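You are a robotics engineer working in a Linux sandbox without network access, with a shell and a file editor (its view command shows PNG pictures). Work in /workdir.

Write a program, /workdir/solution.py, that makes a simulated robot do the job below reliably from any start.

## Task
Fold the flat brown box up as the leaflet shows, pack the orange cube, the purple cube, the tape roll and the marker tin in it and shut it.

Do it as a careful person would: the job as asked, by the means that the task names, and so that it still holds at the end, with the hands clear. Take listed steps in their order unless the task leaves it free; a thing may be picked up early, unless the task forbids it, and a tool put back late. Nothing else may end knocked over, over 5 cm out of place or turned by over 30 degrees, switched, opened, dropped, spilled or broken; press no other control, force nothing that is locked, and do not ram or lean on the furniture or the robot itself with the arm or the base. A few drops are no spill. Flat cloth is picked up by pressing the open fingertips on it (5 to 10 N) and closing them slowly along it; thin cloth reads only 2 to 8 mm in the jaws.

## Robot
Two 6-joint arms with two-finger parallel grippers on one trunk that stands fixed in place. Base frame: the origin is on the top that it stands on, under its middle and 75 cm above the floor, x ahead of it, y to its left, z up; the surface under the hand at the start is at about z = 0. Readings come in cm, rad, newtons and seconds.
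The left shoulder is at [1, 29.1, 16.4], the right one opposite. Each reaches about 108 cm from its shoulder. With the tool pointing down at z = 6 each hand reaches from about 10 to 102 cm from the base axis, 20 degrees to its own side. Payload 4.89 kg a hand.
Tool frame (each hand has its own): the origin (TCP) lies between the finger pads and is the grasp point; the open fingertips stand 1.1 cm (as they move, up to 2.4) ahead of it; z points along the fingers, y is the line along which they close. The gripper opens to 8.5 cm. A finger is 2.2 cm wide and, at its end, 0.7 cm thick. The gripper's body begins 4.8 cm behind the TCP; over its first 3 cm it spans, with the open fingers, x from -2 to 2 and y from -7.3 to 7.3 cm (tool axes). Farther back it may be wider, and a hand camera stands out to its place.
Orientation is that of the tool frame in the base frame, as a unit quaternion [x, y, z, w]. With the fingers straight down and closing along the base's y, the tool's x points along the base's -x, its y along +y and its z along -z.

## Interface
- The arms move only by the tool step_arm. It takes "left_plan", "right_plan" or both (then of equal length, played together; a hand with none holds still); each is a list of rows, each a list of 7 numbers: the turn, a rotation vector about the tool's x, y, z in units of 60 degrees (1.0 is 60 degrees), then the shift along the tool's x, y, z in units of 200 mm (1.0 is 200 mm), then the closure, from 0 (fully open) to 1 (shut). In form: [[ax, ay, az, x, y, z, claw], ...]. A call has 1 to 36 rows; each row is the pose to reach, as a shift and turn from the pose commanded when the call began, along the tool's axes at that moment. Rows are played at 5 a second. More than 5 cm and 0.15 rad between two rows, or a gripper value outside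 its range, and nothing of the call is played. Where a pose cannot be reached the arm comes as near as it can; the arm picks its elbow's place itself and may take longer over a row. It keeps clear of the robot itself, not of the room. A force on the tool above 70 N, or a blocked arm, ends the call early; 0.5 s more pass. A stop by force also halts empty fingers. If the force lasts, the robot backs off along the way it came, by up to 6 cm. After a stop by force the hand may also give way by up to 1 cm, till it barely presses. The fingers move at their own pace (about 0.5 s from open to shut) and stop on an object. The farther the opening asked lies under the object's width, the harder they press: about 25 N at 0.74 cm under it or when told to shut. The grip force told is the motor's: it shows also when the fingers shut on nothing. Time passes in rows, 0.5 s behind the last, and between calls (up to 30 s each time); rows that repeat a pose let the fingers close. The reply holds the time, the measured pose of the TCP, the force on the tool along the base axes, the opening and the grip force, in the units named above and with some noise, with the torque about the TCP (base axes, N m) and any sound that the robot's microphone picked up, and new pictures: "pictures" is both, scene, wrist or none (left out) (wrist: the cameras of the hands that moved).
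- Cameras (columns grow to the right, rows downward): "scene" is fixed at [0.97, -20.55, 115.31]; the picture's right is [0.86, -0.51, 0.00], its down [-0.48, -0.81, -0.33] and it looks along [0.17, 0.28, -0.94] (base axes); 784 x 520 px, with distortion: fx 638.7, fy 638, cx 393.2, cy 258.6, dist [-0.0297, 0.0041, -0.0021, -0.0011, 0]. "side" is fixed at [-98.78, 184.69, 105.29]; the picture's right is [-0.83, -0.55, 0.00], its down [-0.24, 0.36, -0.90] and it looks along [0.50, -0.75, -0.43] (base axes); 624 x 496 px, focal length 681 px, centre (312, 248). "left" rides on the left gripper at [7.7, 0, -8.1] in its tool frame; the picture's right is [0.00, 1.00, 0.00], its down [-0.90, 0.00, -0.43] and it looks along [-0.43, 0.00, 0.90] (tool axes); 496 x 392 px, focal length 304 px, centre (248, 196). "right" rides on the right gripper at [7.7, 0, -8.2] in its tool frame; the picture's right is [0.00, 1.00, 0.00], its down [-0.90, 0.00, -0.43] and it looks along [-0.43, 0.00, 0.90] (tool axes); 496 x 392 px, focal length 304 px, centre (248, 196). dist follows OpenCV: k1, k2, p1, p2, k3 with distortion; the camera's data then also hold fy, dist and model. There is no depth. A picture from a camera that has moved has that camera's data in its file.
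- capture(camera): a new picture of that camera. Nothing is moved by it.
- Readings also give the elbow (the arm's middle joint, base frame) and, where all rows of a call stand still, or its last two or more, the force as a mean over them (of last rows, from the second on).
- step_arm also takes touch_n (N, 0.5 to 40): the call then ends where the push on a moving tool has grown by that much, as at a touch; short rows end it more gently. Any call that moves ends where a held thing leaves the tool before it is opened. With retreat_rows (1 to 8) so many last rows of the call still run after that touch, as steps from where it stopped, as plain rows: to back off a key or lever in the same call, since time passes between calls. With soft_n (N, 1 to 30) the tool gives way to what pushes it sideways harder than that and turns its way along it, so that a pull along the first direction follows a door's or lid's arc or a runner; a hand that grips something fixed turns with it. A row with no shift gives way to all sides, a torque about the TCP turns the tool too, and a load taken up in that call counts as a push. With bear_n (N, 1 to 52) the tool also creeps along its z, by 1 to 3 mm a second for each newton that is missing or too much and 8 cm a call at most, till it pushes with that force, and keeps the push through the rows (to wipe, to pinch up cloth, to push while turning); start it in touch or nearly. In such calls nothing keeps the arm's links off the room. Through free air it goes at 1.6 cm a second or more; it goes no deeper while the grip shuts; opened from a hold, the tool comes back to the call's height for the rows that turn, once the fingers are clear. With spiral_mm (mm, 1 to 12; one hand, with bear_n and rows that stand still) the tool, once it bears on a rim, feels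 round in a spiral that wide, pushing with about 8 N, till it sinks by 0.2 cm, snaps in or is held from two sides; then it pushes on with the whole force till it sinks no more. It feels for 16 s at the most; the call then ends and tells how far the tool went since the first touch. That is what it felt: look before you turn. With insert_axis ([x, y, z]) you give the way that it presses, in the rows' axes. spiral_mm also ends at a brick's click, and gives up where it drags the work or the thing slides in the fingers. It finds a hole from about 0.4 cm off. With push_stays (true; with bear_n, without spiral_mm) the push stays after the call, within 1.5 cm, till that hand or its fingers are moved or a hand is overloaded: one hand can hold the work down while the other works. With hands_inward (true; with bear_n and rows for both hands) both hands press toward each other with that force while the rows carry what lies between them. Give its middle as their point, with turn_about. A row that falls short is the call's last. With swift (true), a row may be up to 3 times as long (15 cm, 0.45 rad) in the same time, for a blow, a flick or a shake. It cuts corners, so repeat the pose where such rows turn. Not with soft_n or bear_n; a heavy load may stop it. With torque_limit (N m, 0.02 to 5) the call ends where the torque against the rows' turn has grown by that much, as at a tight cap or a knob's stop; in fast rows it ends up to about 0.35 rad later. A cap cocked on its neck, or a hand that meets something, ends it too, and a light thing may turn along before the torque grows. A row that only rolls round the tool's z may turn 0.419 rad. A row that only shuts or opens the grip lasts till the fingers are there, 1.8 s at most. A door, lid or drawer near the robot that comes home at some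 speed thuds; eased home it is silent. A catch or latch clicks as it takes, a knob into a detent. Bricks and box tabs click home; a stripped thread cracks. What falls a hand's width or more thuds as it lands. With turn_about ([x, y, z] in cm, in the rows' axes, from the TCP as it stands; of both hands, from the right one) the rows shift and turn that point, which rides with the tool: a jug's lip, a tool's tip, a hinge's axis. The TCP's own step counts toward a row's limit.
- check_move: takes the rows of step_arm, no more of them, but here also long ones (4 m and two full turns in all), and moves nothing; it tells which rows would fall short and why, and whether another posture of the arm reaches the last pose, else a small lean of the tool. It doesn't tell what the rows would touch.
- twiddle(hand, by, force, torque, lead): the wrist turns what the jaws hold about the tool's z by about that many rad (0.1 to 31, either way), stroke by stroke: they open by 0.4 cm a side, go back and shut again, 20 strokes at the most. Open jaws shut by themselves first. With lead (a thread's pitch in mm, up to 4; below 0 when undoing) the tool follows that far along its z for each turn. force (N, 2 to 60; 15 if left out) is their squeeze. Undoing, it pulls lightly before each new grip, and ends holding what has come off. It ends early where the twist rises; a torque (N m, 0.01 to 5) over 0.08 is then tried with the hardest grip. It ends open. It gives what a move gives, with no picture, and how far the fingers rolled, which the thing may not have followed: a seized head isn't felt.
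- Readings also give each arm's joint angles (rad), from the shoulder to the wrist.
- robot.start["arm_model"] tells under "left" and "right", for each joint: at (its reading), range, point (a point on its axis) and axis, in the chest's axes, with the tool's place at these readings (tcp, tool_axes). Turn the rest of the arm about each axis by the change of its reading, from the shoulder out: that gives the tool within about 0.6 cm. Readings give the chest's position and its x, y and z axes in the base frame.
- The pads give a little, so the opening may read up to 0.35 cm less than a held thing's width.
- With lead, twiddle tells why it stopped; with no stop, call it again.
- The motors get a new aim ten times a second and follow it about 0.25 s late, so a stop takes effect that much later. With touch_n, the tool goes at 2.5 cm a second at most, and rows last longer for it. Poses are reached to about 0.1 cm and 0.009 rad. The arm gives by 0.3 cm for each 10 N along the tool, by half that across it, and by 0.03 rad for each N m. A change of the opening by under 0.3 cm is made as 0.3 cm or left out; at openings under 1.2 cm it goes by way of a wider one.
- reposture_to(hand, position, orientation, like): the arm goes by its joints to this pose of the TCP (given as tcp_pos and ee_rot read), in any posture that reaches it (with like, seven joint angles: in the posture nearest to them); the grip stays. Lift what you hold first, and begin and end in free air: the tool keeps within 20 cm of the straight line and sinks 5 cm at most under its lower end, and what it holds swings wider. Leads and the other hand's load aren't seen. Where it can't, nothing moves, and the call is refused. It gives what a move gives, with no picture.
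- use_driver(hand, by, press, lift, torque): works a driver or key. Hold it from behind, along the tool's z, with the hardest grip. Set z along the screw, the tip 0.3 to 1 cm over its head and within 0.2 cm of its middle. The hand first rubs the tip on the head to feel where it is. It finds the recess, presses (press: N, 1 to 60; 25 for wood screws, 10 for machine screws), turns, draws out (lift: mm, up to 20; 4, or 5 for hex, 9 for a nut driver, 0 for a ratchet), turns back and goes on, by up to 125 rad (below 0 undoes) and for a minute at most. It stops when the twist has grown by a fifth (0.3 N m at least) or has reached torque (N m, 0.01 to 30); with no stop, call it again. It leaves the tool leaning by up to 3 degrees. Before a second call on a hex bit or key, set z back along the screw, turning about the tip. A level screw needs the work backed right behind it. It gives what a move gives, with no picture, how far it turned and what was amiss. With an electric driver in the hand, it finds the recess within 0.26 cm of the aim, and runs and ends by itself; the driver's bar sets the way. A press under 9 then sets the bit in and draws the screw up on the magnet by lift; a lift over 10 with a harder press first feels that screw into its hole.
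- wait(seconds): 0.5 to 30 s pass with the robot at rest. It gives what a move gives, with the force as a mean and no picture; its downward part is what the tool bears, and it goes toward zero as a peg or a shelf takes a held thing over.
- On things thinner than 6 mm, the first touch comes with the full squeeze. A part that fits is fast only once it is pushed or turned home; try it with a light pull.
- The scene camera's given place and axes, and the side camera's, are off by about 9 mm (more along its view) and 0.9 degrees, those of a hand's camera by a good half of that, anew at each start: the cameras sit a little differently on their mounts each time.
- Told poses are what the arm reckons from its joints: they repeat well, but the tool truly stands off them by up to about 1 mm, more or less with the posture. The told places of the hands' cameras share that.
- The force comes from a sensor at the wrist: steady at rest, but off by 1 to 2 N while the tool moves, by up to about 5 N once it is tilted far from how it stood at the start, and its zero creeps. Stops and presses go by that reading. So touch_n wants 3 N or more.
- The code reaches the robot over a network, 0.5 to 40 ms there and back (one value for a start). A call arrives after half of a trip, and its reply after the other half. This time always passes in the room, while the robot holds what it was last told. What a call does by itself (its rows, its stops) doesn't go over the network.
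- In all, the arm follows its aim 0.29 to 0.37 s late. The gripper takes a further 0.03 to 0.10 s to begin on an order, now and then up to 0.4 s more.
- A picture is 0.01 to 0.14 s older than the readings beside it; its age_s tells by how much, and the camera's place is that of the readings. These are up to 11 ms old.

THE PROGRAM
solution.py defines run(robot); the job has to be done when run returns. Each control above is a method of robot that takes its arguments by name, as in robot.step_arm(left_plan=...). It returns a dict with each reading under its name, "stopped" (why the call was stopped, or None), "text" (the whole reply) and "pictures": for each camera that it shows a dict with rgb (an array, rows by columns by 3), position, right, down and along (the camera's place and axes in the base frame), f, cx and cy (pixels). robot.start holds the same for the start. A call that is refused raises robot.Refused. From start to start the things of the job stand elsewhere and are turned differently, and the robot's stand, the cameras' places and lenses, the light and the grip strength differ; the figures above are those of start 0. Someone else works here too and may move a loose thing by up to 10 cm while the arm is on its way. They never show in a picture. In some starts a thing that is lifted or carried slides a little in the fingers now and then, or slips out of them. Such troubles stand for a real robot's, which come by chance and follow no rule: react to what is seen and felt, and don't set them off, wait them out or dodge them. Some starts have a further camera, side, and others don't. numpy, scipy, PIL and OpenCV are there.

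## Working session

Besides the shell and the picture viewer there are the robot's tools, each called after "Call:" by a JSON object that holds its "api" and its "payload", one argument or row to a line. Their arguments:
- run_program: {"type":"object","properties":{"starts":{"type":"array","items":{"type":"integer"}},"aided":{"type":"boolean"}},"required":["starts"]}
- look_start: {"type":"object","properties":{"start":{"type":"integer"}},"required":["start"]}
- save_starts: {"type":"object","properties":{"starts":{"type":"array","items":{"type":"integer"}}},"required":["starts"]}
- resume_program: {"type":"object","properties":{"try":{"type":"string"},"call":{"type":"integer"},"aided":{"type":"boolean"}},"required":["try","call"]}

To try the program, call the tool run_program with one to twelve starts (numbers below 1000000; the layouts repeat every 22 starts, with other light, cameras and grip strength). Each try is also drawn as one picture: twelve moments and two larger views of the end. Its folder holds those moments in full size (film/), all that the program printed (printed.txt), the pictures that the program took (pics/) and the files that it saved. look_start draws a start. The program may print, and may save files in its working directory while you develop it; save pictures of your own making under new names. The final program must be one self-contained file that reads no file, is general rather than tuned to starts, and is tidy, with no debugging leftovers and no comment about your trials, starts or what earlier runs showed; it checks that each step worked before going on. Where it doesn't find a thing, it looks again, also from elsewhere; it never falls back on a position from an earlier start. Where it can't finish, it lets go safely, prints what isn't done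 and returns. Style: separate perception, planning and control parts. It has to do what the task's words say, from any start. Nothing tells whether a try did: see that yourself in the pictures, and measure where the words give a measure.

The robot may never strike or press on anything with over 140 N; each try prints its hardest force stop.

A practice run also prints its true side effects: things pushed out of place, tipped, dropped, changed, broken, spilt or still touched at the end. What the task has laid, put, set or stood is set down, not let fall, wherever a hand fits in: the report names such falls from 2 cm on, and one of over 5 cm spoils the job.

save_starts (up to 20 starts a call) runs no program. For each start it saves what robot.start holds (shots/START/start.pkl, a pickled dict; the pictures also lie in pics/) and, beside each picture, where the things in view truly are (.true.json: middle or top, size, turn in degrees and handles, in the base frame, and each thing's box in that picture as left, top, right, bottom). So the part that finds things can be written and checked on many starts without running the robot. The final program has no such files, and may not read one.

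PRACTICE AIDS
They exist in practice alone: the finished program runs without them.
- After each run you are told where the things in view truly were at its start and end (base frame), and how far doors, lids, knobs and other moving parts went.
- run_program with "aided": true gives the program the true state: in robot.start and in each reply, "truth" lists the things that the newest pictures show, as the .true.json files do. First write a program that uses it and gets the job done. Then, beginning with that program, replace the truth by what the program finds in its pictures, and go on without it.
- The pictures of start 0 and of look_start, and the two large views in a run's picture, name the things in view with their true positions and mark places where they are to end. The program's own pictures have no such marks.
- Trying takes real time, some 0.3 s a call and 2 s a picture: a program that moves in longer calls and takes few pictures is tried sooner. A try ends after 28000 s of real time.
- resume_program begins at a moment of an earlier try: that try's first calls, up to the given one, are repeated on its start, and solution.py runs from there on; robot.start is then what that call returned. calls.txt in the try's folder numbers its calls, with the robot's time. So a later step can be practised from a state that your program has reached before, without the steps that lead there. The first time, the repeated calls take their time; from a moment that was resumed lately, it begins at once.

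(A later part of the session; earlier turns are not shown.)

Call:
{"api": "run_program", "payload": {
  "starts": [67,70,75,76,79,81,69,87,71,82,83,59],
  "aided": true
}}

```text
start 67: the program crashed; ended at 73 s after 32 calls; force stops 0; side effects: none; picture: runs/109_start67/film.png
truly, at the start (base frame, cm): flat brown box middle [15.1, 22.5, 0.2], turned 17.0 degrees; orange cube middle [14.8, -15.2, 2.1], turned 10.0 degrees; flat brown box inside top [15.0, 22.6, 0.3], turned 17.0 degrees; purple cube middle [24.1, -14.8, 2.1], turned -2.0 degrees; tape roll middle [15.2, -25.7, 1.4], turned 3.0 degrees; marker tin middle [24.6, -25.2, 1.9], turned 3.0 degrees; blue marker box middle [71.5, -47.0, 3.4], turned -102.0 degrees; violet test lamp middle [48.6, -38.6, 4.2], turned 142.0 degrees; flat box leaflet middle [44.9, 27.0, 13.3], turned -84.0 degrees; test lamp switch middle [46.7, -41.1, 3.0], turned to 7.0 degrees (shut -7.0, open 7.0); mailer box lid middle [79.0, 5.3, 7.5], turned to -0.0 degrees (shut 0.0, open 125.0); flat brown box right front ear middle [30.2, 14.1, 0.2], turned to -0.0 degrees (shut 90.0, open 0.0); large mailer box middle [82.2, 5.2, 4.1], turned -91.0 degrees
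truly, at the end (base frame, cm): flat brown box middle [15.1, 22.5, 0.2], turned 17.0 degrees; orange cube middle [14.8, -15.2, 2.1], turned 10.0 degrees; flat brown box inside top [15.0, 22.6, 0.3], turned 17.0 degrees; purple cube middle [24.1, -14.8, 2.1], turned -2.0 degrees; tape roll middle [15.2, -25.7, 1.4], turned 3.0 degrees; marker tin middle [24.6, -25.2, 1.9], turned 3.0 degrees; flat box leaflet middle [44.9, 27.0, 13.3], turned -84.0 degrees; goods tray middle [19.7, -20.5, 0.7], turned 3.0 degrees; flat brown box right side middle [26.5, 26.0, 0.2], turned to 0.0 degrees (shut 90.0, open 0.0); flat brown box right front ear middle [30.2, 14.1, 0.2], turned to -0.0 degrees (shut 90.0, open 0.0); flat brown box front wall middle [18.8, 10.6, 0.2], turned to -0.0 degrees (shut 90.0, open 0.0); flat brown box wall top middle [19.6, 7.9, 0.2], turned to -0.0 degrees (shut 90.0, open 0.0); flat brown box right back ear middle [22.8, 37.8, 0.2], turned to 0.0 degrees (shut 90.0, open 0.0)
truly, parts that move: test lamp switch turns from -7 (shut) to 7 (open) degrees: 7 at the start, 7 to 7 on the way, 7 at the end; mailer box lid turns from 0 (shut) to 125 (open) degrees: -0 at the start, -0 to -0 on the way, -0 at the end; flat brown box right front ear turns from 90 (shut) to 0 (open) degrees: -0 at the start, -0 to -0 on the way, -0 at the end; flat brown box right side turns from 90 (shut) to 0 (open) degrees: 0 at the start, 0 to 0 on the way, 0 at the end; flat brown box right back ear turns from 90 (shut) to 0 (open) degrees: 0 at the start, 0 to 0 on the way, 0 at the end; flat brown box right lid wing turns from 90 (shut) to 0 (open) degrees: 0 at the start, 0 to 0 on the way, 0 at the end; table scale tare button slides from 0 (shut) to 2 (open)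 mm: -0 at the start, -0 to -0 on the way, -0 at the end; flat brown box front wall turns from 90 (shut) to 0 (open) degrees: -0 at the start, -0 to -0 on the way, -0 at the end
real 88.90822958946228
Traceback (most recent call last):
  File "solution.py", line 2432, in run
    spy=Spy(robot); _run(spy)
                    ~~~~^^^^^
  File "solution.py", line 2370, in run
    step()
    ~~~~^^
  File "solution.py", line 2289, in survey
    if eyes.find_furniture(sights):
       ~~~~~~~~~~~~~~~~~~~^^^^^^^^
  File "solution.py", line 2413, in g
    out=f(s,*a,**k); sc=s.scene
  File "solution.py", line 1641, in find_furniture
    scene.clutter = find_clutter(sights, [apply(leaflet, LEAFLET_SOLID), apply(scene.tray, TRAY_SOLID)]
                    ~~~~~~~~~~~~^^^^^^^^^^^^^^^^^^^^^^^^^^^^^^^^^^^^^^^^^^^^^^^^^^^^^^^^^^^^^^^^^^^^^^^
  File "solution.py", line 659, in find_clutter
    clear_of_robot = (GROUND[..., 0] > TABLE_REAR + 3) & (rod_distance(GROUND, footprints(9.0)) > 4.5)
                                                                               ^^^^^^^^^^
NameError: name 'footprints' is not defined

start 70: the program crashed; ended at 73 s after 32 calls; force stops 0; side effects: none; picture: runs/109_start70/film.png
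truly, at the start (base frame, cm): flat brown box middle [14.8, 20.1, 0.2], turned 6.0 degrees; orange cube middle [22.8, -24.4, 2.1], turned 152.0 degrees; flat brown box inside top [14.8, 20.3, 0.3], turned 6.0 degrees; purple cube middle [15.1, -19.0, 2.1], turned 140.0 degrees; tape roll middle [28.8, -15.8, 1.4], turned 145.0 degrees; marker tin middle [21.1, -10.4, 1.9], turned 145.0 degrees; flat box leaflet middle [45.1, 23.4, 13.3], turned -87.0 degrees; violet test lamp middle [48.6, -38.6, 4.2], turned 142.0 degrees; test lamp switch middle [46.7, -41.1, 3.0], turned to 7.0 degrees (shut -7.0, open 7.0); tracker power switch middle [49.5, -55.0, 5.1], turned to -7.0 degrees (shut -7.0, open 7.0); blue marker box middle [71.5, -47.0, 3.4], turned -102.0 degrees; mailer box lid middle [79.0, 5.3, 7.5], turned to -0.0 degrees (shut 0.0, open 125.0); log key middle [49.5, -60.0, 4.8], slid to -0.0 (shut 0.0, open 0.5); flat brown box right side middle [26.7, 21.4, 0.2], turned to 0.0 degrees (shut 90.0, open 0.0); flat brown box right front ear middle [27.9, 8.9, 0.2], turned to -0.0 degrees (shut 90.0, open 0.0); large mailer box middle [82.2, 5.2, 4.1], turned -91.0 degrees
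truly, at the end (base frame, cm): flat brown box middle [14.8, 20.1, 0.2], turned 6.0 degrees; orange cube middle [22.8, -24.4, 2.1], turned 152.0 degrees; flat brown box inside top [14.8, 20.3, 0.3], turned 6.0 degrees; purple cube middle [15.1, -19.0, 2.1], turned 140.0 degrees; tape roll middle [28.8, -15.8, 1.4], turned 145.0 degrees; marker tin middle [21.1, -10.4, 1.9], turned 145.0 degrees; flat box leaflet middle [45.1, 23.4, 13.3], turned -87.0 degrees; flat brown box right side middle [26.7, 21.4, 0.2], turned to 0.0 degrees (shut 90.0, open 0.0); goods tray middle [22.1, -17.2, 0.7], turned 145.0 degrees; flat brown box right back ear middle [25.4, 33.7, 0.2], turned to 0.0 degrees (shut 90.0, open 0.0); flat brown box right front ear middle [27.9, 8.9, 0.2], turned to -0.0 degrees (shut 90.0, open 0.0); flat brown box back wall middle [13.5, 32.5, 0.2], turned to -0.0 degrees (shut 90.0, open 0.0); flat brown box front wall middle [16.1, 7.8, 0.2], turned to -0.0 degrees (shut 90.0, open 0.0)
truly, parts that move: test lamp switch turns from -7 (shut) to 7 (open) degrees: 7 at the start, 7 to 7 on the way, 7 at the end; tracker power switch turns from -7 (shut) to 7 (open) degrees: -7 at the start, -7 to -7 on the way, -7 at the end; mailer box lid turns from 0 (shut) to 125 (open) degrees: -0 at the start, -0 to -0 on the way, -0 at the end; log key slides from 0 (shut) to 5 (open) mm: -0 at the start, -0 to -0 on the way, -0 at the end; flat brown box right side turns from 90 (shut) to 0 (open) degrees: 0 at the start, 0 to 0 on the way, 0 at the end; flat brown box right front ear turns from 90 (shut) to 0 (open) degrees: -0 at the start, -0 to -0 on the way, -0 at the end; calibration key slides from 0 (shut) to 5 (open) mm: -0 at the start, -0 to -0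 on the way, -0 at the end; record key slides from 0 (shut) to 5 (open) mm: -0 at the start, -0 to -0 on the way, -0 at the end
real 87.40194511413574
Traceback (most recent call last):
  File "solution.py", line 2432, in run
    spy=Spy(robot); _run(spy)
                    ~~~~^^^^^
  File "solution.py", line 2370, in run
    step()
    ~~~~^^
  File "solution.py", line 2289, in survey
    if eyes.find_furniture(sights):
       ~~~~~~~~~~~~~~~~~~~^^^^^^^^
  File "solution.py", line 2413, in g
    out=f(s,*a,**k); sc=s.scene
  File "solution.py", line 1641, in find_furniture
    scene.clutter = find_clutter(sights, [apply(leaflet, LEAFLET_SOLID), apply(scene.tray, TRAY_SOLID)]
                    ~~~~~~~~~~~~^^^^^^^^^^^^^^^^^^^^^^^^^^^^^^^^^^^^^^^^^^^^^^^^^^^^^^^^^^^^^^^^^^^^^^^
  File "solution.py", line 659, in find_clutter
    clear_of_robot = (GROUND[..., 0] > TABLE_REAR + 3) & (rod_distance(GROUND, footprints(9.0)) > 4.5)
                                                                               ^^^^^^^^^^
NameError: name 'footprints' is not defined

start 75: the program crashed; ended at 73 s after 32 calls; force stops 0; side effects: none; picture: runs/109_start75/film.png
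truly, at the start (base frame, cm): flat brown box middle [10.7, 21.8, 0.2], turned -11.0 degrees; orange cube middle [-0.6, -24.9, 2.1], turned 85.0 degrees; flat brown box inside top [10.7, 22.0, 0.3], turned -11.0 degrees; purple cube middle [1.3, -15.7, 2.1], turned 73.0 degrees; tape roll middle [9.7, -27.0, 1.4], turned 78.0 degrees; marker tin middle [11.6, -17.8, 1.9], turned 78.0 degrees; flat box leaflet middle [40.9, 11.4, 13.3], turned -97.0 degrees; tracker power switch middle [44.5, -60.0, 5.1], turned to -7.0 degrees (shut -7.0, open 7.0); test lamp switch middle [41.7, -46.1, 3.0], turned to 7.0 degrees (shut -7.0, open 7.0); violet test lamp middle [43.6, -43.6, 4.2], turned 142.0 degrees; log key middle [44.5, -65.0, 4.8], slid to -0.0 (shut 0.0, open 0.5); blue marker box middle [66.5, -52.0, 3.4], turned -102.0 degrees; calibration key middle [44.5, -70.0, 4.8], slid to -0.0 (shut 0.0, open 0.5); mailer box lid middle [74.0, 0.3, 7.5], turned to -0.0 degrees (shut 0.0, open 125.0); large mailer box middle [77.2, 0.2, 4.1], turned -91.0 degrees; flat brown box right front ear middle [20.0, 7.3, 0.2], turned to -0.0 degrees (shut 90.0, open 0.0)
truly, at the end (base frame, cm): flat brown box middle [10.7, 21.8, 0.2], turned -11.0 degrees; orange cube middle [-0.6, -24.9, 2.1], turned 85.0 degrees; flat brown box inside top [10.7, 22.0, 0.3], turned -11.0 degrees; purple cube middle [1.3, -15.7, 2.1], turned 73.0 degrees; tape roll middle [9.7, -27.0, 1.4], turned 78.0 degrees; marker tin middle [11.6, -17.8, 1.9], turned 78.0 degrees; flat box leaflet middle [40.9, 11.4, 13.3], turned -97.0 degrees; flat brown box right side middle [22.4, 19.5, 0.2], turned to 0.0 degrees (shut 90.0, open 0.0); flat brown box right back ear middle [24.7, 31.7, 0.2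], turned to 0.0 degrees (shut 90.0, open 0.0); flat brown box right front ear middle [20.0, 7.3, 0.2], turned to -0.0 degrees (shut 90.0, open 0.0); flat brown box back wall middle [13.0, 34.0, 0.2], turned to -0.0 degrees (shut 90.0, open 0.0)
truly, parts that move: tracker power switch turns from -7 (shut) to 7 (open) degrees: -7 at the start, -7 to -7 on the way, -7 at the end; test lamp switch turns from -7 (shut) to 7 (open) degrees: 7 at the start, 7 to 7 on the way, 7 at the end; log key slides from 0 (shut) to 5 (open) mm: -0 at the start, -0 to -0 on the way, -0 at the end; calibration key slides from 0 (shut) to 5 (open) mm: -0 at the start, -0 to -0 on the way, -0 at the end; mailer box lid turns from 0 (shut) to 125 (open) degrees: -0 at the start, -0 to -0 on the way, -0 at the end; flat brown box right front ear turns from 90 (shut) to 0 (open) degrees: -0 at the start, -0 to -0 on the way, -0 at the end; flat brown box right back ear turns from 90 (shut) to 0 (open) degrees: 0 at the start, 0 to 0 on the way, 0 at the end; flat brown box right side turns from 90 (shut) to 0 (open) degrees: 0 at the start, 0 to 0 on the way, 0 at the end
real 85.25798869132996
Traceback (most recent call last):
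  File "solution.py", line 2432, in run
    spy=Spy(robot); _run(spy)
                    ~~~~^^^^^
  File "solution.py", line 2370, in run
    step()
    ~~~~^^
  File "solution.py", line 2289, in survey
    if eyes.find_furniture(sights):
       ~~~~~~~~~~~~~~~~~~~^^^^^^^^
  File "solution.py", line 2413, in g
    out=f(s,*a,**k); sc=s.scene
  File "solution.py", line 1641, in find_furniture
    scene.clutter = find_clutter(sights, [apply(leaflet, LEAFLET_SOLID), apply(scene.tray, TRAY_SOLID)]
                    ~~~~~~~~~~~~^^^^^^^^^^^^^^^^^^^^^^^^^^^^^^^^^^^^^^^^^^^^^^^^^^^^^^^^^^^^^^^^^^^^^^^
  File "solution.py", line 659, in find_clutter
    clear_of_robot = (GROUND[..., 0] > TABLE_REAR + 3) & (rod_distance(GROUND, footprints(9.0)) > 4.5)
                                                                               ^^^^^^^^^^
NameError: name 'footprints' is not defined

start 76: the program crashed; ended at 73 s after 32 calls; force stops 0; side effects: none; picture: runs/109_start76/film.png
truly, at the start (base frame, cm): flat brown box middle [13.9, 23.5, 0.2], turned 14.0 degrees; orange cube middle [30.3, -19.7, 2.1], turned -104.0 degrees; flat brown box inside top [13.9, 23.7, 0.3], turned 14.0 degrees; purple cube middle [27.0, -28.5, 2.1], turned -116.0 degrees; tape roll middle [20.5, -16.0, 1.4], turned -111.0 degrees; marker tin middle [17.2, -24.8, 1.9], turned -111.0 degrees; flat box leaflet middle [47.7, 15.4, 13.3], turned -93.0 degrees; mailer box lid middle [79.0, 5.3, 7.5], turned to -0.0 degrees (shut 0.0, open 125.0); blue marker box middle [71.5, -47.0, 3.4], turned -102.0 degrees; violet test lamp middle [48.6, -38.6, 4.2], turned 142.0 degrees; large mailer box middle [82.2, 5.2, 4.1], turned -91.0 degrees; tracker power switch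 middle [49.5, -55.0, 5.1], turned to -7.0 degrees (shut -7.0, open 7.0); flat brown box right front ear middle [28.5, 14.3, 0.2], turned to -0.0 degrees (shut 90.0, open 0.0); log key middle [49.5, -60.0, 4.8], slid to -0.0 (shut 0.0, open 0.5); flat brown box right side middle [25.5, 26.4, 0.2], turned to 0.0 degrees (shut 90.0, open 0.0)
truly, at the end (base frame, cm): flat brown box middle [13.9, 23.5, 0.2], turned 14.0 degrees; orange cube middle [30.3, -19.7, 2.1], turned -104.0 degrees; flat brown box inside top [13.9, 23.7, 0.3], turned 14.0 degrees; purple cube middle [27.0, -28.5, 2.1], turned -116.0 degrees; tape roll middle [20.5, -16.0, 1.4], turned -111.0 degrees; marker tin middle [17.2, -24.8, 1.9], turned -111.0 degrees; flat box leaflet middle [47.7, 15.4, 13.3], turned -93.0 degrees; goods tray middle [23.5, -22.2, 0.7], turned -111.0 degrees; flat brown box right side middle [25.5, 26.4, 0.2], turned to 0.0 degrees (shut 90.0, open 0.0); flat brown box right front ear middle [28.5, 14.3, 0.2], turned to -0.0 degrees (shut 90.0, open 0.0); flat brown box front wall middle [17.0, 11.5, 0.2], turned to -0.0 degrees (shut 90.0, open 0.0); flat brown box wall top middle [17.7, 8.7, 0.2], turned to -0.0 degrees (shut 90.0, open 0.0); flat brown box right back ear middle [22.5, 38.4, 0.2], turned to 0.0 degrees (shut 90.0, open 0.0)
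truly, parts that move: mailer box lid turns from 0 (shut) to 125 (open) degrees: -0 at the start, -0 to -0 on the way, -0 at the end; tracker power switch turns from -7 (shut) to 7 (open) degrees: -7 at the start, -7 to -7 on the way, -7 at the end; flat brown box right front ear turns from 90 (shut) to 0 (open) degrees: -0 at the start, -0 to -0 on the way, -0 at the end; log key slides from 0 (shut) to 5 (open) mm: -0 at the start, -0 to -0 on the way, -0 at the end; flat brown box right side turns from 90 (shut) to 0 (open) degrees: 0 at the start, 0 to 0 on the way, 0 at the end; flat brown box right back ear turns from 90 (shut) to 0 (open) degrees: 0 at the start, 0 to 0 on the way, 0 at the end; flat brown box right lid wing turns from 90 (shut) to 0 (open) degrees: 0 at the start, 0 to 0 on the way, 0 at the end; table scale tare button slides from 0 (shut) to 2 (open) mm: -0 at the start, -0 to -0 on the way, -0 at the end
real 97.59682512283325
Traceback (most recent call last):
  File "solution.py", line 2432, in run
    spy=Spy(robot); _run(spy)
                    ~~~~^^^^^
  File "solution.py", line 2370, in run
    step()
    ~~~~^^
  File "solution.py", line 2289, in survey
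    if eyes.find_furniture(sights):
       ~~~~~~~~~~~~~~~~~~~^^^^^^^^
  File "solution.py", line 2413, in g
    out=f(s,*a,**k); sc=s.scene
  File "solution.py", line 1641, in find_furniture
    scene.clutter = find_clutter(sights, [apply(leaflet, LEAFLET_SOLID), apply(scene.tray, TRAY_SOLID)]
                    ~~~~~~~~~~~~^^^^^^^^^^^^^^^^^^^^^^^^^^^^^^^^^^^^^^^^^^^^^^^^^^^^^^^^^^^^^^^^^^^^^^^
  File "solution.py", line 659, in find_clutter
    clear_of_robot = (GROUND[..., 0] > TABLE_REAR + 3) & (rod_distance(GROUND, footprints(9.0)) > 4.5)
                                                                               ^^^^^^^^^^
NameError: name 'footprints' is not defined

start 79: the program crashed; ended at 73 s after 32 calls; force stops 0; side effects: none; picture: runs/109_start79/film.png
truly, at the start (base frame, cm): flat brown box middle [11.4, 20.6, 0.2], turned 10.0 degrees; orange cube middle [13.1, -25.5, 2.1], turned 102.0 degrees; flat brown box inside top [11.4, 20.8, 0.3], turned 10.0 degrees; purple cube middle [12.3, -16.1, 2.1], turned 90.0 degrees; tape roll middle [23.6, -24.6, 1.4], turned 95.0 degrees; marker tin middle [22.8, -15.2, 1.9], turned 95.0 degrees; flat box leaflet middle [46.7, 19.4, 13.3], turned -86.0 degrees; mailer box lid middle [74.0, 0.3, 7.5], turned to -0.0 degrees (shut 0.0, open 125.0); blue marker box middle [66.5, -52.0, 3.4], turned -102.0 degrees; violet test lamp middle [43.6, -43.6, 4.2], turned 142.0 degrees; large mailer box middle [77.2, 0.2, 4.1], turned -91.0 degrees; test lamp switch middle [41.7, -46.1, 3.0], turned to 7.0 degrees (shut -7.0, open 7.0); flat brown box right front ear middle [25.3, 10.4, 0.2], turned to -0.0 degrees (shut 90.0, open 0.0)
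truly, at the end (base frame, cm): flat brown box middle [11.4, 20.6, 0.2], turned 10.0 degrees; orange cube middle [13.1, -25.5, 2.1], turned 102.0 degrees; flat brown box inside top [11.4, 20.8, 0.3], turned 10.0 degrees; purple cube middle [12.3, -16.1, 2.1], turned 90.0 degrees; tape roll middle [23.6, -24.6, 1.4], turned 95.0 degrees; marker tin middle [22.8, -15.2, 1.9], turned 95.0 degrees; flat box leaflet middle [46.7, 19.4, 13.3], turned -86.0 degrees; flat brown box right side middle [23.1, 22.7, 0.2], turned to 0.0 degrees (shut 90.0, open 0.0); goods tray middle [18.2, -20.3, 0.7], turned 95.0 degrees; flat brown box right front ear middle [25.3, 10.4, 0.2], turned to -0.0 degrees (shut 90.0, open 0.0); flat brown box right back ear middle [20.9, 34.9, 0.2], turned to 0.0 degrees (shut 90.0, open 0.0)
truly, parts that move: mailer box lid turns from 0 (shut) to 125 (open) degrees: -0 at the start, -0 to -0 on the way, -0 at the end; test lamp switch turns from -7 (shut) to 7 (open) degrees: 7 at the start, 7 to 7 on the way, 7 at the end; flat brown box right front ear turns from 90 (shut) to 0 (open) degrees: -0 at the start, -0 to -0 on the way, -0 at the end; flat brown box right side turns from 90 (shut) to 0 (open) degrees: 0 at the start, 0 to 0 on the way, 0 at the end; flat brown box right back ear turns from 90 (shut) to 0 (open) degrees: 0 at the start, 0 to 0 on the way, 0 at the end; flat brown box right lid wing turns from 90 (shut) to 0 (open) degrees: 0 at the start, 0 to 0 on the way, 0 at the end; table scale tare button slides from 0 (shut) to 2 (open) mm: -0 at the start, -0 to -0 on the way, -0 at the end; tracker power switch turns from -7 (shut) to 7 (open) degrees: -7 at the start, -7 to -7 on the way, -7 at the end
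real 97.15267038345337
Traceback (most recent call last):
  File "solution.py", line 2432, in run
    spy=Spy(robot); _run(spy)
                    ~~~~^^^^^
  File "solution.py", line 2370, in run
    step()
    ~~~~^^
  File "solution.py", line 2289, in survey
    if eyes.find_furniture(sights):
       ~~~~~~~~~~~~~~~~~~~^^^^^^^^
  File "solution.py", line 2413, in g
    out=f(s,*a,**k); sc=s.scene
  File "solution.py", line 1641, in find_furniture
    scene.clutter = find_clutter(sights, [apply(leaflet, LEAFLET_SOLID), apply(scene.tray, TRAY_SOLID)]
                    ~~~~~~~~~~~~^^^^^^^^^^^^^^^^^^^^^^^^^^^^^^^^^^^^^^^^^^^^^^^^^^^^^^^^^^^^^^^^^^^^^^^
  File "solution.py", line 659, in find_clutter
    clear_of_robot = (GROUND[..., 0] > TABLE_REAR + 3) & (rod_distance(GROUND, footprints(9.0)) > 4.5)
                                                                               ^^^^^^^^^^
NameError: name 'footprints' is not defined

start 81: the program crashed; ended at 74 s after 32 calls; force stops 0; side effects: none; picture: runs/109_start81/film.png
truly, at the start (base frame, cm): flat brown box middle [11.8, 20.0, 0.2], turned 13.0 degrees; orange cube middle [17.8, -19.5, 2.1], turned 16.0 degrees; flat brown box inside top [11.7, 20.2, 0.3], turned 13.0 degrees; purple cube middle [27.1, -18.0, 2.1], turned 4.0 degrees; tape roll middle [19.4, -29.9, 1.4], turned 9.0 degrees; marker tin middle [28.7, -28.4, 1.9], turned 9.0 degrees; mailer box lid middle [74.0, 5.3, 7.5], turned to -0.0 degrees (shut 0.0, open 125.0); tracker power switch middle [44.5, -55.0, 5.1], turned to -7.0 degrees (shut -7.0, open 7.0); blue marker box middle [66.5, -47.0, 3.4], turned -102.0 degrees; violet test lamp middle [43.6, -38.6, 4.2], turned 142.0 degrees; test lamp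 switch middle [41.7, -41.1, 3.0], turned to 7.0 degrees (shut -7.0, open 7.0); flat box leaflet middle [41.2, 19.2, 13.3], turned -104.0 degrees; log key middle [44.5, -60.0, 4.8], slid to -0.0 (shut 0.0, open 0.5); large mailer box middle [77.2, 5.2, 4.1], turned -91.0 degrees; calibration key middle [44.5, -65.0, 4.8], slid to -0.0 (shut 0.0, open 0.5); record key middle [44.5, -70.0, 4.8], slid to -0.0 (shut 0.0, open 0.5)
truly, at the end (base frame, cm): flat brown box middle [11.8, 20.0, 0.2], turned 13.0 degrees; orange cube middle [17.8, -19.5, 2.1], turned 16.0 degrees; flat brown box inside top [11.7, 20.2, 0.3], turned 13.0 degrees; purple cube middle [27.1, -18.0, 2.1], turned 4.0 degrees; tape roll middle [19.4, -29.9, 1.4], turned 9.0 degrees; marker tin middle [28.7, -28.4, 1.9], turned 9.0 degrees; flat box leaflet middle [41.2, 19.2, 13.3], turned -104.0 degrees; goods tray middle [23.3, -24.2, 0.7], turned 9.0 degrees; flat brown box right side middle [23.4, 22.6, 0.2], turned to 0.0 degrees (shut 90.0, open 0.0); flat brown box right front ear middle [26.1, 10.4, 0.2], turned to -0.0 degrees (shut 90.0, open 0.0); flat brown box right back ear middle [20.6, 34.7, 0.2], turned to 0.0 degrees (shut 90.0, open 0.0)
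truly, parts that move: mailer box lid turns from 0 (shut) to 125 (open) degrees: -0 at the start, -0 to -0 on the way, -0 at the end; tracker power switch turns from -7 (shut) to 7 (open) degrees: -7 at the start, -7 to -7 on the way, -7 at the end; test lamp switch turns from -7 (shut) to 7 (open) degrees: 7 at the start, 7 to 7 on the way, 7 at the end; log key slides from 0 (shut) to 5 (open) mm: -0 at the start, -0 to -0 on the way, -0 at the end; calibration key slides from 0 (shut) to 5 (open) mm: -0 at the start, -0 to -0 on the way, -0 at the end; record key slides from 0 (shut) to 5 (open) mm: -0 at the start, -0 to -0 on the way, -0 at the end; flat brown box right side turns from 90 (shut) to 0 (open) degrees: 0 at the start, 0 to 0 on the way, 0 at the end; flat brown box right back ear turns from 90 (shut) to 0 (open) degrees: 0 at the start, 0 to 0 on the way, 0 at the end
real 78.20852088928223
Traceback (most recent call last):
  File "solution.py", line 2432, in run
    spy=Spy(robot); _run(spy)
                    ~~~~^^^^^
  File "solution.py", line 2370, in run
    step()
    ~~~~^^
  File "solution.py", line 2289, in survey
    if eyes.find_furniture(sights):
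       ~~~~~~~~~~~~~~~~~~~^^^^^^^^
  File "solution.py", line 2413, in g
    out=f(s,*a,**k); sc=s.scene
  File "solution.py", line 1641, in find_furniture
    scene.clutter = find_clutter(sights, [apply(leaflet, LEAFLET_SOLID), apply(scene.tray, TRAY_SOLID)]
                    ~~~~~~~~~~~~^^^^^^^^^^^^^^^^^^^^^^^^^^^^^^^^^^^^^^^^^^^^^^^^^^^^^^^^^^^^^^^^^^^^^^^
  File "solution.py", line 659, in find_clutter
    clear_of_robot = (GROUND[..., 0] > TABLE_REAR + 3) & (rod_distance(GROUND, footprints(9.0)) > 4.5)
                                                                               ^^^^^^^^^^
NameError: name 'footprints' is not defined

start 69: the program crashed; ended at 73 s after 32 calls; force stops 0; side effects: none; picture: runs/109_start69/film.png
truly, at the start (base frame, cm): flat brown box middle [7.5, -21.3, 0.2], turned 28.0 degrees; orange cube middle [9.4, -75.4, 2.1], turned -179.0 degrees; flat brown box inside top [7.4, -21.1, 0.3], turned 28.0 degrees; purple cube middle [0.1, -74.4, 2.1], turned 169.0 degrees; tape roll middle [10.6, -65.0, 1.4], turned 174.0 degrees; marker tin middle [1.2, -63.9, 1.9], turned 174.0 degrees; small white box middle [48.1, 10.1, 3.4], turned -90.0 degrees; flat box leaflet middle [40.3, -17.3, 13.3], turned -96.0 degrees; violet test lamp middle [43.6, -83.6, 4.2], turned 142.0 degrees; test lamp switch middle [41.7, -86.1, 3.0], turned to 7.0 degrees (shut -7.0, open 7.0); mailer box lid middle [74.0, -39.7, 7.5], turned to -0.0 degrees (shut 0.0, open 125.0); blue marker box middle [66.5, -92.0, 3.4], turned -102.0 degrees
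truly, at the end (base frame, cm): flat brown box middle [7.5, -21.3, 0.2], turned 28.0 degrees; orange cube middle [9.4, -75.4, 2.1], turned -179.0 degrees; flat brown box inside top [7.4, -21.1, 0.3], turned 28.0 degrees; purple cube middle [0.1, -74.4, 2.1], turned 169.0 degrees; tape roll middle [10.6, -65.0, 1.4], turned 174.0 degrees; marker tin middle [1.2, -63.9, 1.9], turned 174.0 degrees; flat box leaflet middle [40.3, -17.3, 13.3], turned -96.0 degrees; flat brown box right front ear middle [23.9, -26.6, 0.2], turned to -0.0 degrees (shut 90.0, open 0.0); flat brown box right side middle [18.0, -15.6, 0.2], turned to 0.0 degrees (shut 90.0, open 0.0); table scale tare button middle [19.4, 37.0, 1.9], slid to -0.0 (shut 0.0, open 0.2); flat brown box front wall middle [13.4, -32.2, 0.2], turned to -0.0 degrees (shut 90.0, open 0.0); flat brown box wall top middle [14.8, -34.7, 0.2], turned to -0.0 degrees (shut 90.0, open 0.0)
truly, parts that move: test lamp switch turns from -7 (shut) to 7 (open) degrees: 7 at the start, 7 to 7 on the way, 7 at the end; mailer box lid turns from 0 (shut) to 125 (open) degrees: -0 at the start, -0 to -0 on the way, -0 at the end; table scale tare button slides from 0 (shut) to 2 (open) mm: -0 at the start, -0 to -0 on the way, -0 at the end; flat brown box right front ear turns from 90 (shut) to 0 (open) degrees: -0 at the start, -0 to -0 on the way, -0 at the end; flat brown box right side turns from 90 (shut) to 0 (open) degrees: 0 at the start, 0 to 0 on the way, 0 at the end; flat brown box inner wall turns from 90 (shut) to 0 (open) degrees: 0 at the start, 0 to 0 on the way, 0 at the end; flat brown box front wall turns from 90 (shut) to 0 (open) degrees: -0 at the start, -0 to -0 on the way, -0 at the end; flat brown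 box wall top turns from 90 (shut) to 0 (open) degrees: -0 at the start, -0 to -0 on the way, -0 at the end
real 84.93366837501526
Traceback (most recent call last):
  File "solution.py", line 2432, in run
    spy=Spy(robot); _run(spy)
                    ~~~~^^^^^
  File "solution.py", line 2370, in run
    step()
    ~~~~^^
  File "solution.py", line 2289, in survey
    if eyes.find_furniture(sights):
       ~~~~~~~~~~~~~~~~~~~^^^^^^^^
  File "solution.py", line 2413, in g
    out=f(s,*a,**k); sc=s.scene
  File "solution.py", line 1641, in find_furniture
    scene.clutter = find_clutter(sights, [apply(leaflet, LEAFLET_SOLID), apply(scene.tray, TRAY_SOLID)]
                    ~~~~~~~~~~~~^^^^^^^^^^^^^^^^^^^^^^^^^^^^^^^^^^^^^^^^^^^^^^^^^^^^^^^^^^^^^^^^^^^^^^^
  File "solution.py", line 659, in find_clutter
    clear_of_robot = (GROUND[..., 0] > TABLE_REAR + 3) & (rod_distance(GROUND, footprints(9.0)) > 4.5)
                                                                               ^^^^^^^^^^
NameError: name 'footprints' is not defined

start 87: the program crashed; ended at 72 s after 32 calls; force stops 0; side effects: none; picture: runs/109_start87/film.png
truly, at the start (base frame, cm): flat brown box middle [7.9, -20.7, 0.2], turned -19.0 degrees; orange cube middle [14.8, -75.0, 2.1], turned 176.0 degrees; flat brown box inside top [8.0, -20.6, 0.3], turned -19.0 degrees; purple cube middle [5.5, -73.2, 2.1], turned 164.0 degrees; tape roll middle [16.8, -64.7, 1.4], turned 169.0 degrees; marker tin middle [7.5, -62.9, 1.9], turned 169.0 degrees; test lamp switch middle [41.7, -86.1, 3.0], turned to 7.0 degrees (shut -7.0, open 7.0); violet test lamp middle [43.6, -83.6, 4.2], turned 142.0 degrees; small white box middle [48.1, 10.1, 3.4], turned -90.0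 degrees; goods tray middle [11.2, -68.7, 0.7], turned 169.0 degrees; flat box leaflet middle [39.8, -16.9, 13.3], turned -94.0 degrees; tracker power switch middle [44.5, -100.0, 5.1], turned to -7.0 degrees (shut -7.0, open 7.0); log key middle [44.5, -105.0, 4.8], slid to -0.0 (shut 0.0, open 0.5); flat brown box right lid wing middle [26.4, -1.1, 0.2], turned to 0.0 degrees (shut 90.0, open 0.0)
truly, at the end (base frame, cm): flat brown box middle [7.9, -20.7, 0.2], turned -19.0 degrees; orange cube middle [14.8, -75.0, 2.1], turned 176.0 degrees; flat brown box inside top [8.0, -20.6, 0.3], turned -19.0 degrees; purple cube middle [5.5, -73.2, 2.1], turned 164.0 degrees; tape roll middle [16.8, -64.7, 1.4], turned 169.0 degrees; marker tin middle [7.5, -62.9, 1.9], turned 169.0 degrees; flat box leaflet middle [39.8, -16.9, 13.3], turned -94.0 degrees; flat brown box right side middle [19.2, -24.7, 0.2], turned to 0.0 degrees (shut 90.0, open 0.0); flat brown box right back ear middle [23.3, -13.0, 0.2], turned to 0.0 degrees (shut 90.0, open 0.0); flat brown box lid flap middle [19.8, 13.0, 0.2], turned to 0.0 degrees (shut 90.0, open 0.0); table scale tare button middle [19.4, 37.0, 1.9], slid to -0.0 (shut 0.0, open 0.2)
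truly, parts that move: test lamp switch turns from -7 (shut) to 7 (open) degrees: 7 at the start, 7 to 7 on the way, 7 at the end; tracker power switch turns from -7 (shut) to 7 (open) degrees: -7 at the start, -7 to -7 on the way, -7 at the end; log key slides from 0 (shut) to 5 (open) mm: -0 at the start, -0 to -0 on the way, -0 at the end; flat brown box right lid wing turns from 90 (shut) to 0 (open) degrees: 0 at the start, 0 to 0 on the way, 0 at the end; flat brown box lid flap turns from 90 (shut) to 0 (open) degrees: 0 at the start, 0 to 0 on the way, 0 at the end; table scale tare button slides from 0 (shut) to 2 (open) mm: -0 at the start, -0 to -0 on the way, -0 at the end; flat brown box right side turns from 90 (shut) to 0 (open) degrees: 0 at the start, 0 to 0 on the way, 0 at the end; flat brown box right back ear turns from 90 (shut) to 0 (open) degrees: 0 at the start, 0 to 0 on the way, 0 at the end
real 83.62351632118225
Traceback (most recent call last):
  File "solution.py", line 2432, in run
    spy=Spy(robot); _run(spy)
                    ~~~~^^^^^
  File "solution.py", line 2370, in run
    step()
    ~~~~^^
  File "solution.py", line 2289, in survey
    if eyes.find_furniture(sights):
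       ~~~~~~~~~~~~~~~~~~~^^^^^^^^
  File "solution.py", line 2413, in g
    out=f(s,*a,**k); sc=s.scene
  File "solution.py", line 1641, in find_furniture
    scene.clutter = find_clutter(sights, [apply(leaflet, LEAFLET_SOLID), apply(scene.tray, TRAY_SOLID)]
                    ~~~~~~~~~~~~^^^^^^^^^^^^^^^^^^^^^^^^^^^^^^^^^^^^^^^^^^^^^^^^^^^^^^^^^^^^^^^^^^^^^^^
  File "solution.py", line 659, in find_clutter
    clear_of_robot = (GROUND[..., 0] > TABLE_REAR + 3) & (rod_distance(GROUND, footprints(9.0)) > 4.5)
                                                                               ^^^^^^^^^^
NameError: name 'footprints' is not defined

start 71: the program crashed; ended at 74 s after 32 calls; force stops 0; side effects: none; picture: runs/109_start71/film.png
truly, at the start (base frame, cm): flat brown box middle [12.0, 17.7, 0.2], turned -13.0 degrees; orange cube middle [17.5, -17.6, 2.1], turned 7.0 degrees; flat brown box inside top [12.0, 17.9, 0.3], turned -13.0 degrees; purple cube middle [26.9, -17.6, 2.1], turned -5.0 degrees; tape roll middle [17.4, -28.1, 1.4], turned 0.0 degrees; marker tin middle [26.8, -28.1, 1.9], turned 0.0 degrees; tracker power switch middle [49.5, -60.0, 5.1], turned to -7.0 degrees (shut -7.0, open 7.0); flat box leaflet middle [51.5, 13.9, 13.3], turned -88.0 degrees; test lamp switch middle [46.7, -46.1, 3.0], turned to 7.0 degrees (shut -7.0, open 7.0); log key middle [49.5, -65.0, 4.8], slid to -0.0 (shut 0.0, open 0.5); violet test lamp middle [48.6, -43.6, 4.2], turned 142.0 degrees; calibration key middle [49.5, -70.0, 4.8], slid to -0.0 (shut 0.0, open 0.5); blue marker box middle [71.5, -52.0, 3.4], turned -102.0 degrees; mailer box lid middle [79.0, 0.3, 7.5], turned to -0.0 degrees (shut 0.0, open 125.0); record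 key middle [49.5, -75.0, 4.8], slid to -0.0 (shut 0.0, open 0.5); large mailer box middle [82.2, 0.2, 4.1], turned -91.0 degrees
truly, at the end (base frame, cm): flat brown box middle [12.0, 17.7, 0.2], turned -13.0 degrees; orange cube middle [17.5, -17.6, 2.1], turned 7.0 degrees; flat brown box inside top [12.0, 17.9, 0.3], turned -13.0 degrees; purple cube middle [26.9, -17.6, 2.1], turned -5.0 degrees; tape roll middle [17.4, -28.1, 1.4], turned 0.0 degrees; marker tin middle [26.8, -28.1, 1.9], turned 0.0 degrees; goods tray middle [22.1, -23.1, 0.7], turned 0.0 degrees; flat brown box right back ear middle [26.3, 27.1, 0.2], turned to 0.0 degrees (shut 90.0, open 0.0); flat brown box right side middle [23.6, 15.1, 0.2], turned to 0.0 degrees (shut 90.0, open 0.0); flat brown box back wall middle [14.8, 29.8, 0.2], turned to -0.0 degrees (shut 90.0, open 0.0); flat box leaflet middle [51.5, 13.9, 13.3], turned -88.0 degrees
truly, parts that move: tracker power switch turns from -7 (shut) to 7 (open) degrees: -7 at the start, -7 to -7 on the way, -7 at the end; test lamp switch turns from -7 (shut) to 7 (open) degrees: 7 at the start, 7 to 7 on the way, 7 at the end; log key slides from 0 (shut) to 5 (open) mm: -0 at the start, -0 to -0 on the way, -0 at the end; calibration key slides from 0 (shut) to 5 (open) mm: -0 at the start, -0 to -0 on the way, -0 at the end; mailer box lid turns from 0 (shut) to 125 (open) degrees: -0 at the start, -0 to -0 on the way, -0 at the end; record key slides from 0 (shut) to 5 (open) mm: -0 at the start, -0 to -0 on the way, -0 at the end; flat brown box right back ear turns from 90 (shut) to 0 (open) degrees: 0 at the start, 0 to 0 on the way, 0 at the end; flat brown box right side turns from 90 (shut) to 0 (open) degrees: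 0 at the start, 0 to 0 on the way, 0 at the end
real 83.07342720031738
Traceback (most recent call last):
  File "solution.py", line 2432, in run
    spy=Spy(robot); _run(spy)
                    ~~~~^^^^^
  File "solution.py", line 2370, in run
    step()
    ~~~~^^
  File "solution.py", line 2289, in survey
    if eyes.find_furniture(sights):
       ~~~~~~~~~~~~~~~~~~~^^^^^^^^
  File "solution.py", line 2413, in g
    out=f(s,*a,**k); sc=s.scene
  File "solution.py", line 1641, in find_furniture
    scene.clutter = find_clutter(sights, [apply(leaflet, LEAFLET_SOLID), apply(scene.tray, TRAY_SOLID)]
                    ~~~~~~~~~~~~^^^^^^^^^^^^^^^^^^^^^^^^^^^^^^^^^^^^^^^^^^^^^^^^^^^^^^^^^^^^^^^^^^^^^^^
  File "solution.py", line 659, in find_clutter
    clear_of_robot = (GROUND[..., 0] > TABLE_REAR + 3) & (rod_distance(GROUND, footprints(9.0)) > 4.5)
                                                                               ^^^^^^^^^^
NameError: name 'footprints' is not defined

start 82: the program crashed; ended at 74 s after 32 calls; force stops 0; side effects: none; picture: runs/109_start82/film.png
truly, at the start (base frame, cm): flat brown box middle [14.6, 21.9, 0.2], turned 26.0 degrees; orange cube middle [6.4, -26.3, 2.1], turned 95.0 degrees; flat brown box inside top [14.6, 22.1, 0.3], turned 26.0 degrees; purple cube middle [6.8, -16.9, 2.1], turned 83.0 degrees; tape roll middle [16.9, -26.7, 1.4], turned 88.0 degrees; marker tin middle [17.3, -17.3, 1.9], turned 88.0 degrees; flat box leaflet middle [46.7, 18.7, 13.3], turned -77.0 degrees; record key middle [49.5, -70.0, 4.8], slid to -0.0 (shut 0.0, open 0.5); calibration key middle [49.5, -65.0, 4.8], slid to -0.0 (shut 0.0, open 0.5); log key middle [49.5, -60.0, 4.8], slid to -0.0 (shut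 0.0, open 0.5); tracker power switch middle [49.5, -55.0, 5.1], turned to -7.0 degrees (shut -7.0, open 7.0); mailer box lid middle [79.0, 5.3, 7.5], turned to -0.0 degrees (shut 0.0, open 125.0); flat brown box right front ear middle [30.8, 15.8, 0.2], turned to -0.0 degrees (shut 90.0, open 0.0); large mailer box middle [82.2, 5.2, 4.1], turned -91.0 degrees; test lamp switch middle [46.7, -41.1, 3.0], turned to 7.0 degrees (shut -7.0, open 7.0); violet test lamp middle [48.6, -38.6, 4.2], turned 142.0 degrees
truly, at the end (base frame, cm): flat brown box middle [14.6, 21.9, 0.2], turned 26.0 degrees; orange cube middle [6.4, -26.3, 2.1], turned 95.0 degrees; flat brown box inside top [14.6, 22.1, 0.3], turned 26.0 degrees; purple cube middle [6.8, -16.9, 2.1], turned 83.0 degrees; tape roll middle [16.9, -26.7, 1.4], turned 88.0 degrees; marker tin middle [17.3, -17.3, 1.9], turned 88.0 degrees; flat box leaflet middle [46.7, 18.7, 13.3], turned -77.0 degrees; flat brown box right side middle [25.4, 27.1, 0.2], turned to 0.0 degrees (shut 90.0, open 0.0); flat brown box right front ear middle [30.8, 15.8, 0.2], turned to -0.0 degrees (shut 90.0, open 0.0); goods tray middle [12.1, -21.8, 0.7], turned 88.0 degrees; flat brown box front wall middle [20.0, 10.7, 0.2], turned to -0.0 degrees (shut 90.0, open 0.0); flat brown box wall top middle [21.2, 8.1, 0.2], turned to -0.0 degrees (shut 90.0, open 0.0); flat brown box inner wall middle [22.5, 5.6, 0.2], turned to 0.0 degrees (shut 90.0, open 0.0); flat brown box right back ear middle [20.0, 38.2, 0.2], turned to 0.0 degrees (shut 90.0, open 0.0)
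truly, parts that move: record key slides from 0 (shut) to 5 (open) mm: -0 at the start, -0 to -0 on the way, -0 at the end; calibration key slides from 0 (shut) to 5 (open) mm: -0 at the start, -0 to -0 on the way, -0 at the end; log key slides from 0 (shut) to 5 (open) mm: -0 at the start, -0 to -0 on the way, -0 at the end; tracker power switch turns from -7 (shut) to 7 (open) degrees: -7 at the start, -7 to -7 on the way, -7 at the end; mailer box lid turns from 0 (shut) to 125 (open) degrees: -0 at the start, -0 to -0 on the way, -0 at the end; flat brown box right front ear turns from 90 (shut) to 0 (open) degrees: -0 at the start, -0 to -0 on the way, -0 at the end; test lamp switch turns from -7 (shut) to 7 (open) degrees: 7 at the start, 7 to 7 on the way, 7 at the end; flat brown box right side turns from 90 (shut) to 0 (open) degrees: 0 at the start, 0 to 0 on the way, 0 at the end
real 98.63423919677734
Traceback (most recent call last):
  File "solution.py", line 2432, in run
    spy=Spy(robot); _run(spy)
                    ~~~~^^^^^
  File "solution.py", line 2370, in run
    step()
    ~~~~^^
  File "solution.py", line 2289, in survey
    if eyes.find_furniture(sights):
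       ~~~~~~~~~~~~~~~~~~~^^^^^^^^
  File "solution.py", line 2413, in g
    out=f(s,*a,**k); sc=s.scene
  File "solution.py", line 1641, in find_furniture
    scene.clutter = find_clutter(sights, [apply(leaflet, LEAFLET_SOLID), apply(scene.tray, TRAY_SOLID)]
                    ~~~~~~~~~~~~^^^^^^^^^^^^^^^^^^^^^^^^^^^^^^^^^^^^^^^^^^^^^^^^^^^^^^^^^^^^^^^^^^^^^^^
  File "solution.py", line 659, in find_clutter
    clear_of_robot = (GROUND[..., 0] > TABLE_REAR + 3) & (rod_distance(GROUND, footprints(9.0)) > 4.5)
                                                                               ^^^^^^^^^^
NameError: name 'footprints' is not defined

start 83: the program crashed; ended at 72 s after 32 calls; force stops 0; side effects: none; picture: runs/109_start83/film.png
truly, at the start (base frame, cm): flat brown box middle [13.3, -19.8, 0.2], turned -19.0 degrees; orange cube middle [10.8, -65.5, 2.1], turned 38.0 degrees; flat brown box inside top [13.4, -19.7, 0.3], turned -19.0 degrees; purple cube middle [18.8, -60.6, 2.1], turned 26.0 degrees; tape roll middle [16.2, -74.5, 1.4], turned 31.0 degrees; marker tin middle [24.2, -69.6, 1.9], turned 31.0 degrees; goods tray middle [17.6, -67.8, 0.7], turned 31.0 degrees; flat box leaflet middle [45.7, -20.7, 13.3], turned -87.0 degrees; small white box middle [48.1, 10.1, 3.4], turned -90.0 degrees; flat brown box right lid wing middle [31.7, -0.1, 0.2], turned to 0.0 degrees (shut 90.0, open 0.0); test lamp switch middle [41.7, -86.1, 3.0], turned to 7.0 degrees (shut -7.0, open 7.0); flat brown box right back ear middle [28.6, -12.0, 0.2], turned to 0.0 degrees (shut 90.0, open 0.0); violet test lamp middle [43.6, -83.6, 4.2], turned 142.0 degrees; flat brown box lid middle [21.2, 3.2, 0.2], turned to 0.0 degrees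 (shut 90.0, open 0.0); flat brown box lid flap middle [24.9, 14.0, 0.2], turned to 0.0 degrees (shut 90.0, open 0.0); flat brown box back wall middle [17.3, -8.1, 0.2], turned to -0.0 degrees (shut 90.0, open 0.0)
truly, at the end (base frame, cm): flat brown box middle [13.3, -19.8, 0.2], turned -19.0 degrees; orange cube middle [10.8, -65.5, 2.1], turned 38.0 degrees; flat brown box inside top [13.4, -19.7, 0.3], turned -19.0 degrees; purple cube middle [18.8, -60.6, 2.1], turned 26.0 degrees; tape roll middle [16.2, -74.5, 1.4], turned 31.0 degrees; marker tin middle [24.2, -69.6, 1.9], turned 31.0 degrees; flat box leaflet middle [45.7, -20.7, 13.3], turned -87.0 degrees; flat brown box right side middle [24.6, -23.7, 0.2], turned to 0.0 degrees (shut 90.0, open 0.0); flat brown box lid flap middle [24.9, 14.0, 0.2], turned to 0.0 degrees (shut 90.0, open 0.0); table scale tare button middle [19.4, 37.0, 1.9], slid to -0.0 (shut 0.0, open 0.2); flat brown box right back ear middle [28.6, -12.0, 0.2], turned to 0.0 degrees (shut 90.0, open 0.0); flat brown box right front ear middle [20.5, -35.5, 0.2], turned to -0.0 degrees (shut 90.0, open 0.0); flat brown box back wall middle [17.3, -8.1, 0.2], turned to -0.0 degrees (shut 90.0, open 0.0)
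truly, parts that move: flat brown box right lid wing turns from 90 (shut) to 0 (open) degrees: 0 at the start, 0 to 0 on the way, 0 at the end; test lamp switch turns from -7 (shut) to 7 (open) degrees: 7 at the start, 7 to 7 on the way, 7 at the end; flat brown box right back ear turns from 90 (shut) to 0 (open) degrees: 0 at the start, 0 to 0 on the way, 0 at the end; flat brown box lid turns from 90 (shut) to 0 (open) degrees: 0 at the start, 0 to 0 on the way, 0 at the end; flat brown box lid flap turns from 90 (shut) to 0 (open) degrees: 0 at the start, 0 to 0 on the way, 0 at the end; flat brown box back wall turns from 90 (shut) to 0 (open) degrees: -0 at the start, -0 to -0 on the way, -0 at the end; tracker power switch turns from -7 (shut) to 7 (open) degrees: -7 at the start, -7 to -7 on the way, -7 at the end; log key slides from 0 (shut) to 5 (open) mm: -0 at the start, -0 to -0 on the way, -0 at the end
real 98.54705238342285
Traceback (most recent call last):
  File "solution.py", line 2432, in run
    spy=Spy(robot); _run(spy)
                    ~~~~^^^^^
  File "solution.py", line 2370, in run
    step()
    ~~~~^^
  File "solution.py", line 2289, in survey
    if eyes.find_furniture(sights):
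       ~~~~~~~~~~~~~~~~~~~^^^^^^^^
  File "solution.py", line 2413, in g
    out=f(s,*a,**k); sc=s.scene
  File "solution.py", line 1641, in find_furniture
    scene.clutter = find_clutter(sights, [apply(leaflet, LEAFLET_SOLID), apply(scene.tray, TRAY_SOLID)]
                    ~~~~~~~~~~~~^^^^^^^^^^^^^^^^^^^^^^^^^^^^^^^^^^^^^^^^^^^^^^^^^^^^^^^^^^^^^^^^^^^^^^^
  File "solution.py", line 659, in find_clutter
    clear_of_robot = (GROUND[..., 0] > TABLE_REAR + 3) & (rod_distance(GROUND, footprints(9.0)) > 4.5)
                                                                               ^^^^^^^^^^
NameError: name 'footprints' is not defined

start 59: the program ran to its end; ended at 224 s after 68 calls; force stops 0; side effects: none; picture: runs/109_start59/film.png
truly, at the start (base frame, cm): flat brown box middle [11.8, 20.0, 0.2], turned 13.0 degrees; orange cube middle [17.8, -19.5, 2.1], turned 16.0 degrees; flat brown box inside top [11.7, 20.2, 0.3], turned 13.0 degrees; purple cube middle [27.1, -18.0, 2.1], turned 4.0 degrees; tape roll middle [19.4, -29.9, 1.4], turned 9.0 degrees; marker tin middle [28.7, -28.4, 1.9], turned 9.0 degrees; blue marker box middle [66.5, -47.0, 3.4], turned -102.0 degrees; tracker power switch middle [44.5, -55.0, 5.1], turned to -7.0 degrees (shut -7.0, open 7.0); log key middle [44.5, -60.0, 4.8], slid to -0.0 (shut 0.0, open 0.5); mailer box lid middle [74.0, 5.3, 7.5], turned to -0.0 degrees (shut 0.0, open 125.0); calibration key middle [44.5, -65.0, 4.8], slid to -0.0 (shut 0.0, open 0.5); flat box leaflet middle [41.2, 19.2, 13.3], turned -104.0 degrees; large mailer box middle [77.2, 5.2, 4.1], turned -91.0 degrees; violet test lamp middle [43.6, -38.6, 4.2], turned 142.0 degrees; flat brown box right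 front ear middle [26.1, 10.4, 0.2], turned to -0.0 degrees (shut 90.0, open 0.0)
truly, at the end (base frame, cm): flat brown box middle [11.8, 20.0, 0.2], turned 13.0 degrees; orange cube middle [17.8, -19.5, 2.1], turned 16.0 degrees; flat brown box inside top [11.7, 20.2, 0.3], turned 13.0 degrees; purple cube middle [27.1, -18.0, 2.1], turned 4.0 degrees; tape roll middle [19.4, -29.9, 1.4], turned 9.0 degrees; marker tin middle [28.7, -28.4, 1.9], turned 9.0 degrees; tracker power switch middle [44.5, -55.0, 5.1], turned to -7.0 degrees (shut -7.0, open 7.0); test lamp switch middle [41.7, -41.1, 3.0], turned to 7.0 degrees (shut -7.0, open 7.0); violet test lamp middle [43.6, -38.6, 4.2], turned 142.0 degrees; log key middle [44.5, -60.0, 4.8], slid to -0.0 (shut 0.0, open 0.5); flat box leaflet middle [41.2, 19.2, 13.3], turned -104.0 degrees; flat brown box right lid wing middle [17.0, 46.5, 0.2], turned to 0.0 degrees (shut 90.0, open 0.0); small white box middle [48.1, 55.1, 3.4], turned -90.0 degrees; flat brown box right back ear middle [20.6, 34.7, 0.2], turned to 0.0 degrees (shut 90.0, open 0.0); calibration key middle [44.5, -65.0, 4.8], slid to -0.0 (shut 0.0, open 0.5)
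truly, parts that move: tracker power switch turns from -7 (shut) to 7 (open) degrees: -7 at the start, -7 to -7 on the way, -7 at the end; log key slides from 0 (shut) to 5 (open) mm: -0 at the start, -0 to -0 on the way, -0 at the end; mailer box lid turns from 0 (shut) to 125 (open) degrees: -0 at the start, -0 to -0 on the way, -0 at the end; calibration key slides from 0 (shut) to 5 (open) mm: -0 at the start, -0 to -0 on the way, -0 at the end; flat brown box right front ear turns from 90 (shut) to 0 (open) degrees: -0 at the start, -0 to -0 on the way, -0 at the end; flat brown box right side turns from 90 (shut) to 0 (open) degrees: 0 at the start, 0 to 0 on the way, 0 at the end; flat brown box right back ear turns from 90 (shut) to 0 (open) degrees: 0 at the start, 0 to 0 on the way, 0 at the end; flat brown box right lid wing turns from 90 (shut) to 0 (open) degrees: 0 at the start, 0 to 0 on the way, 0 at the end
Stopped, because the flat box, its leaflet and the tray were not all found. Not done: find the things; fold the box's walls; fold its lid; pack the goods; shut the box
later {'Rwing': 0.0}
later {'Rwing': 0.0}
real 248.63390851020813
```

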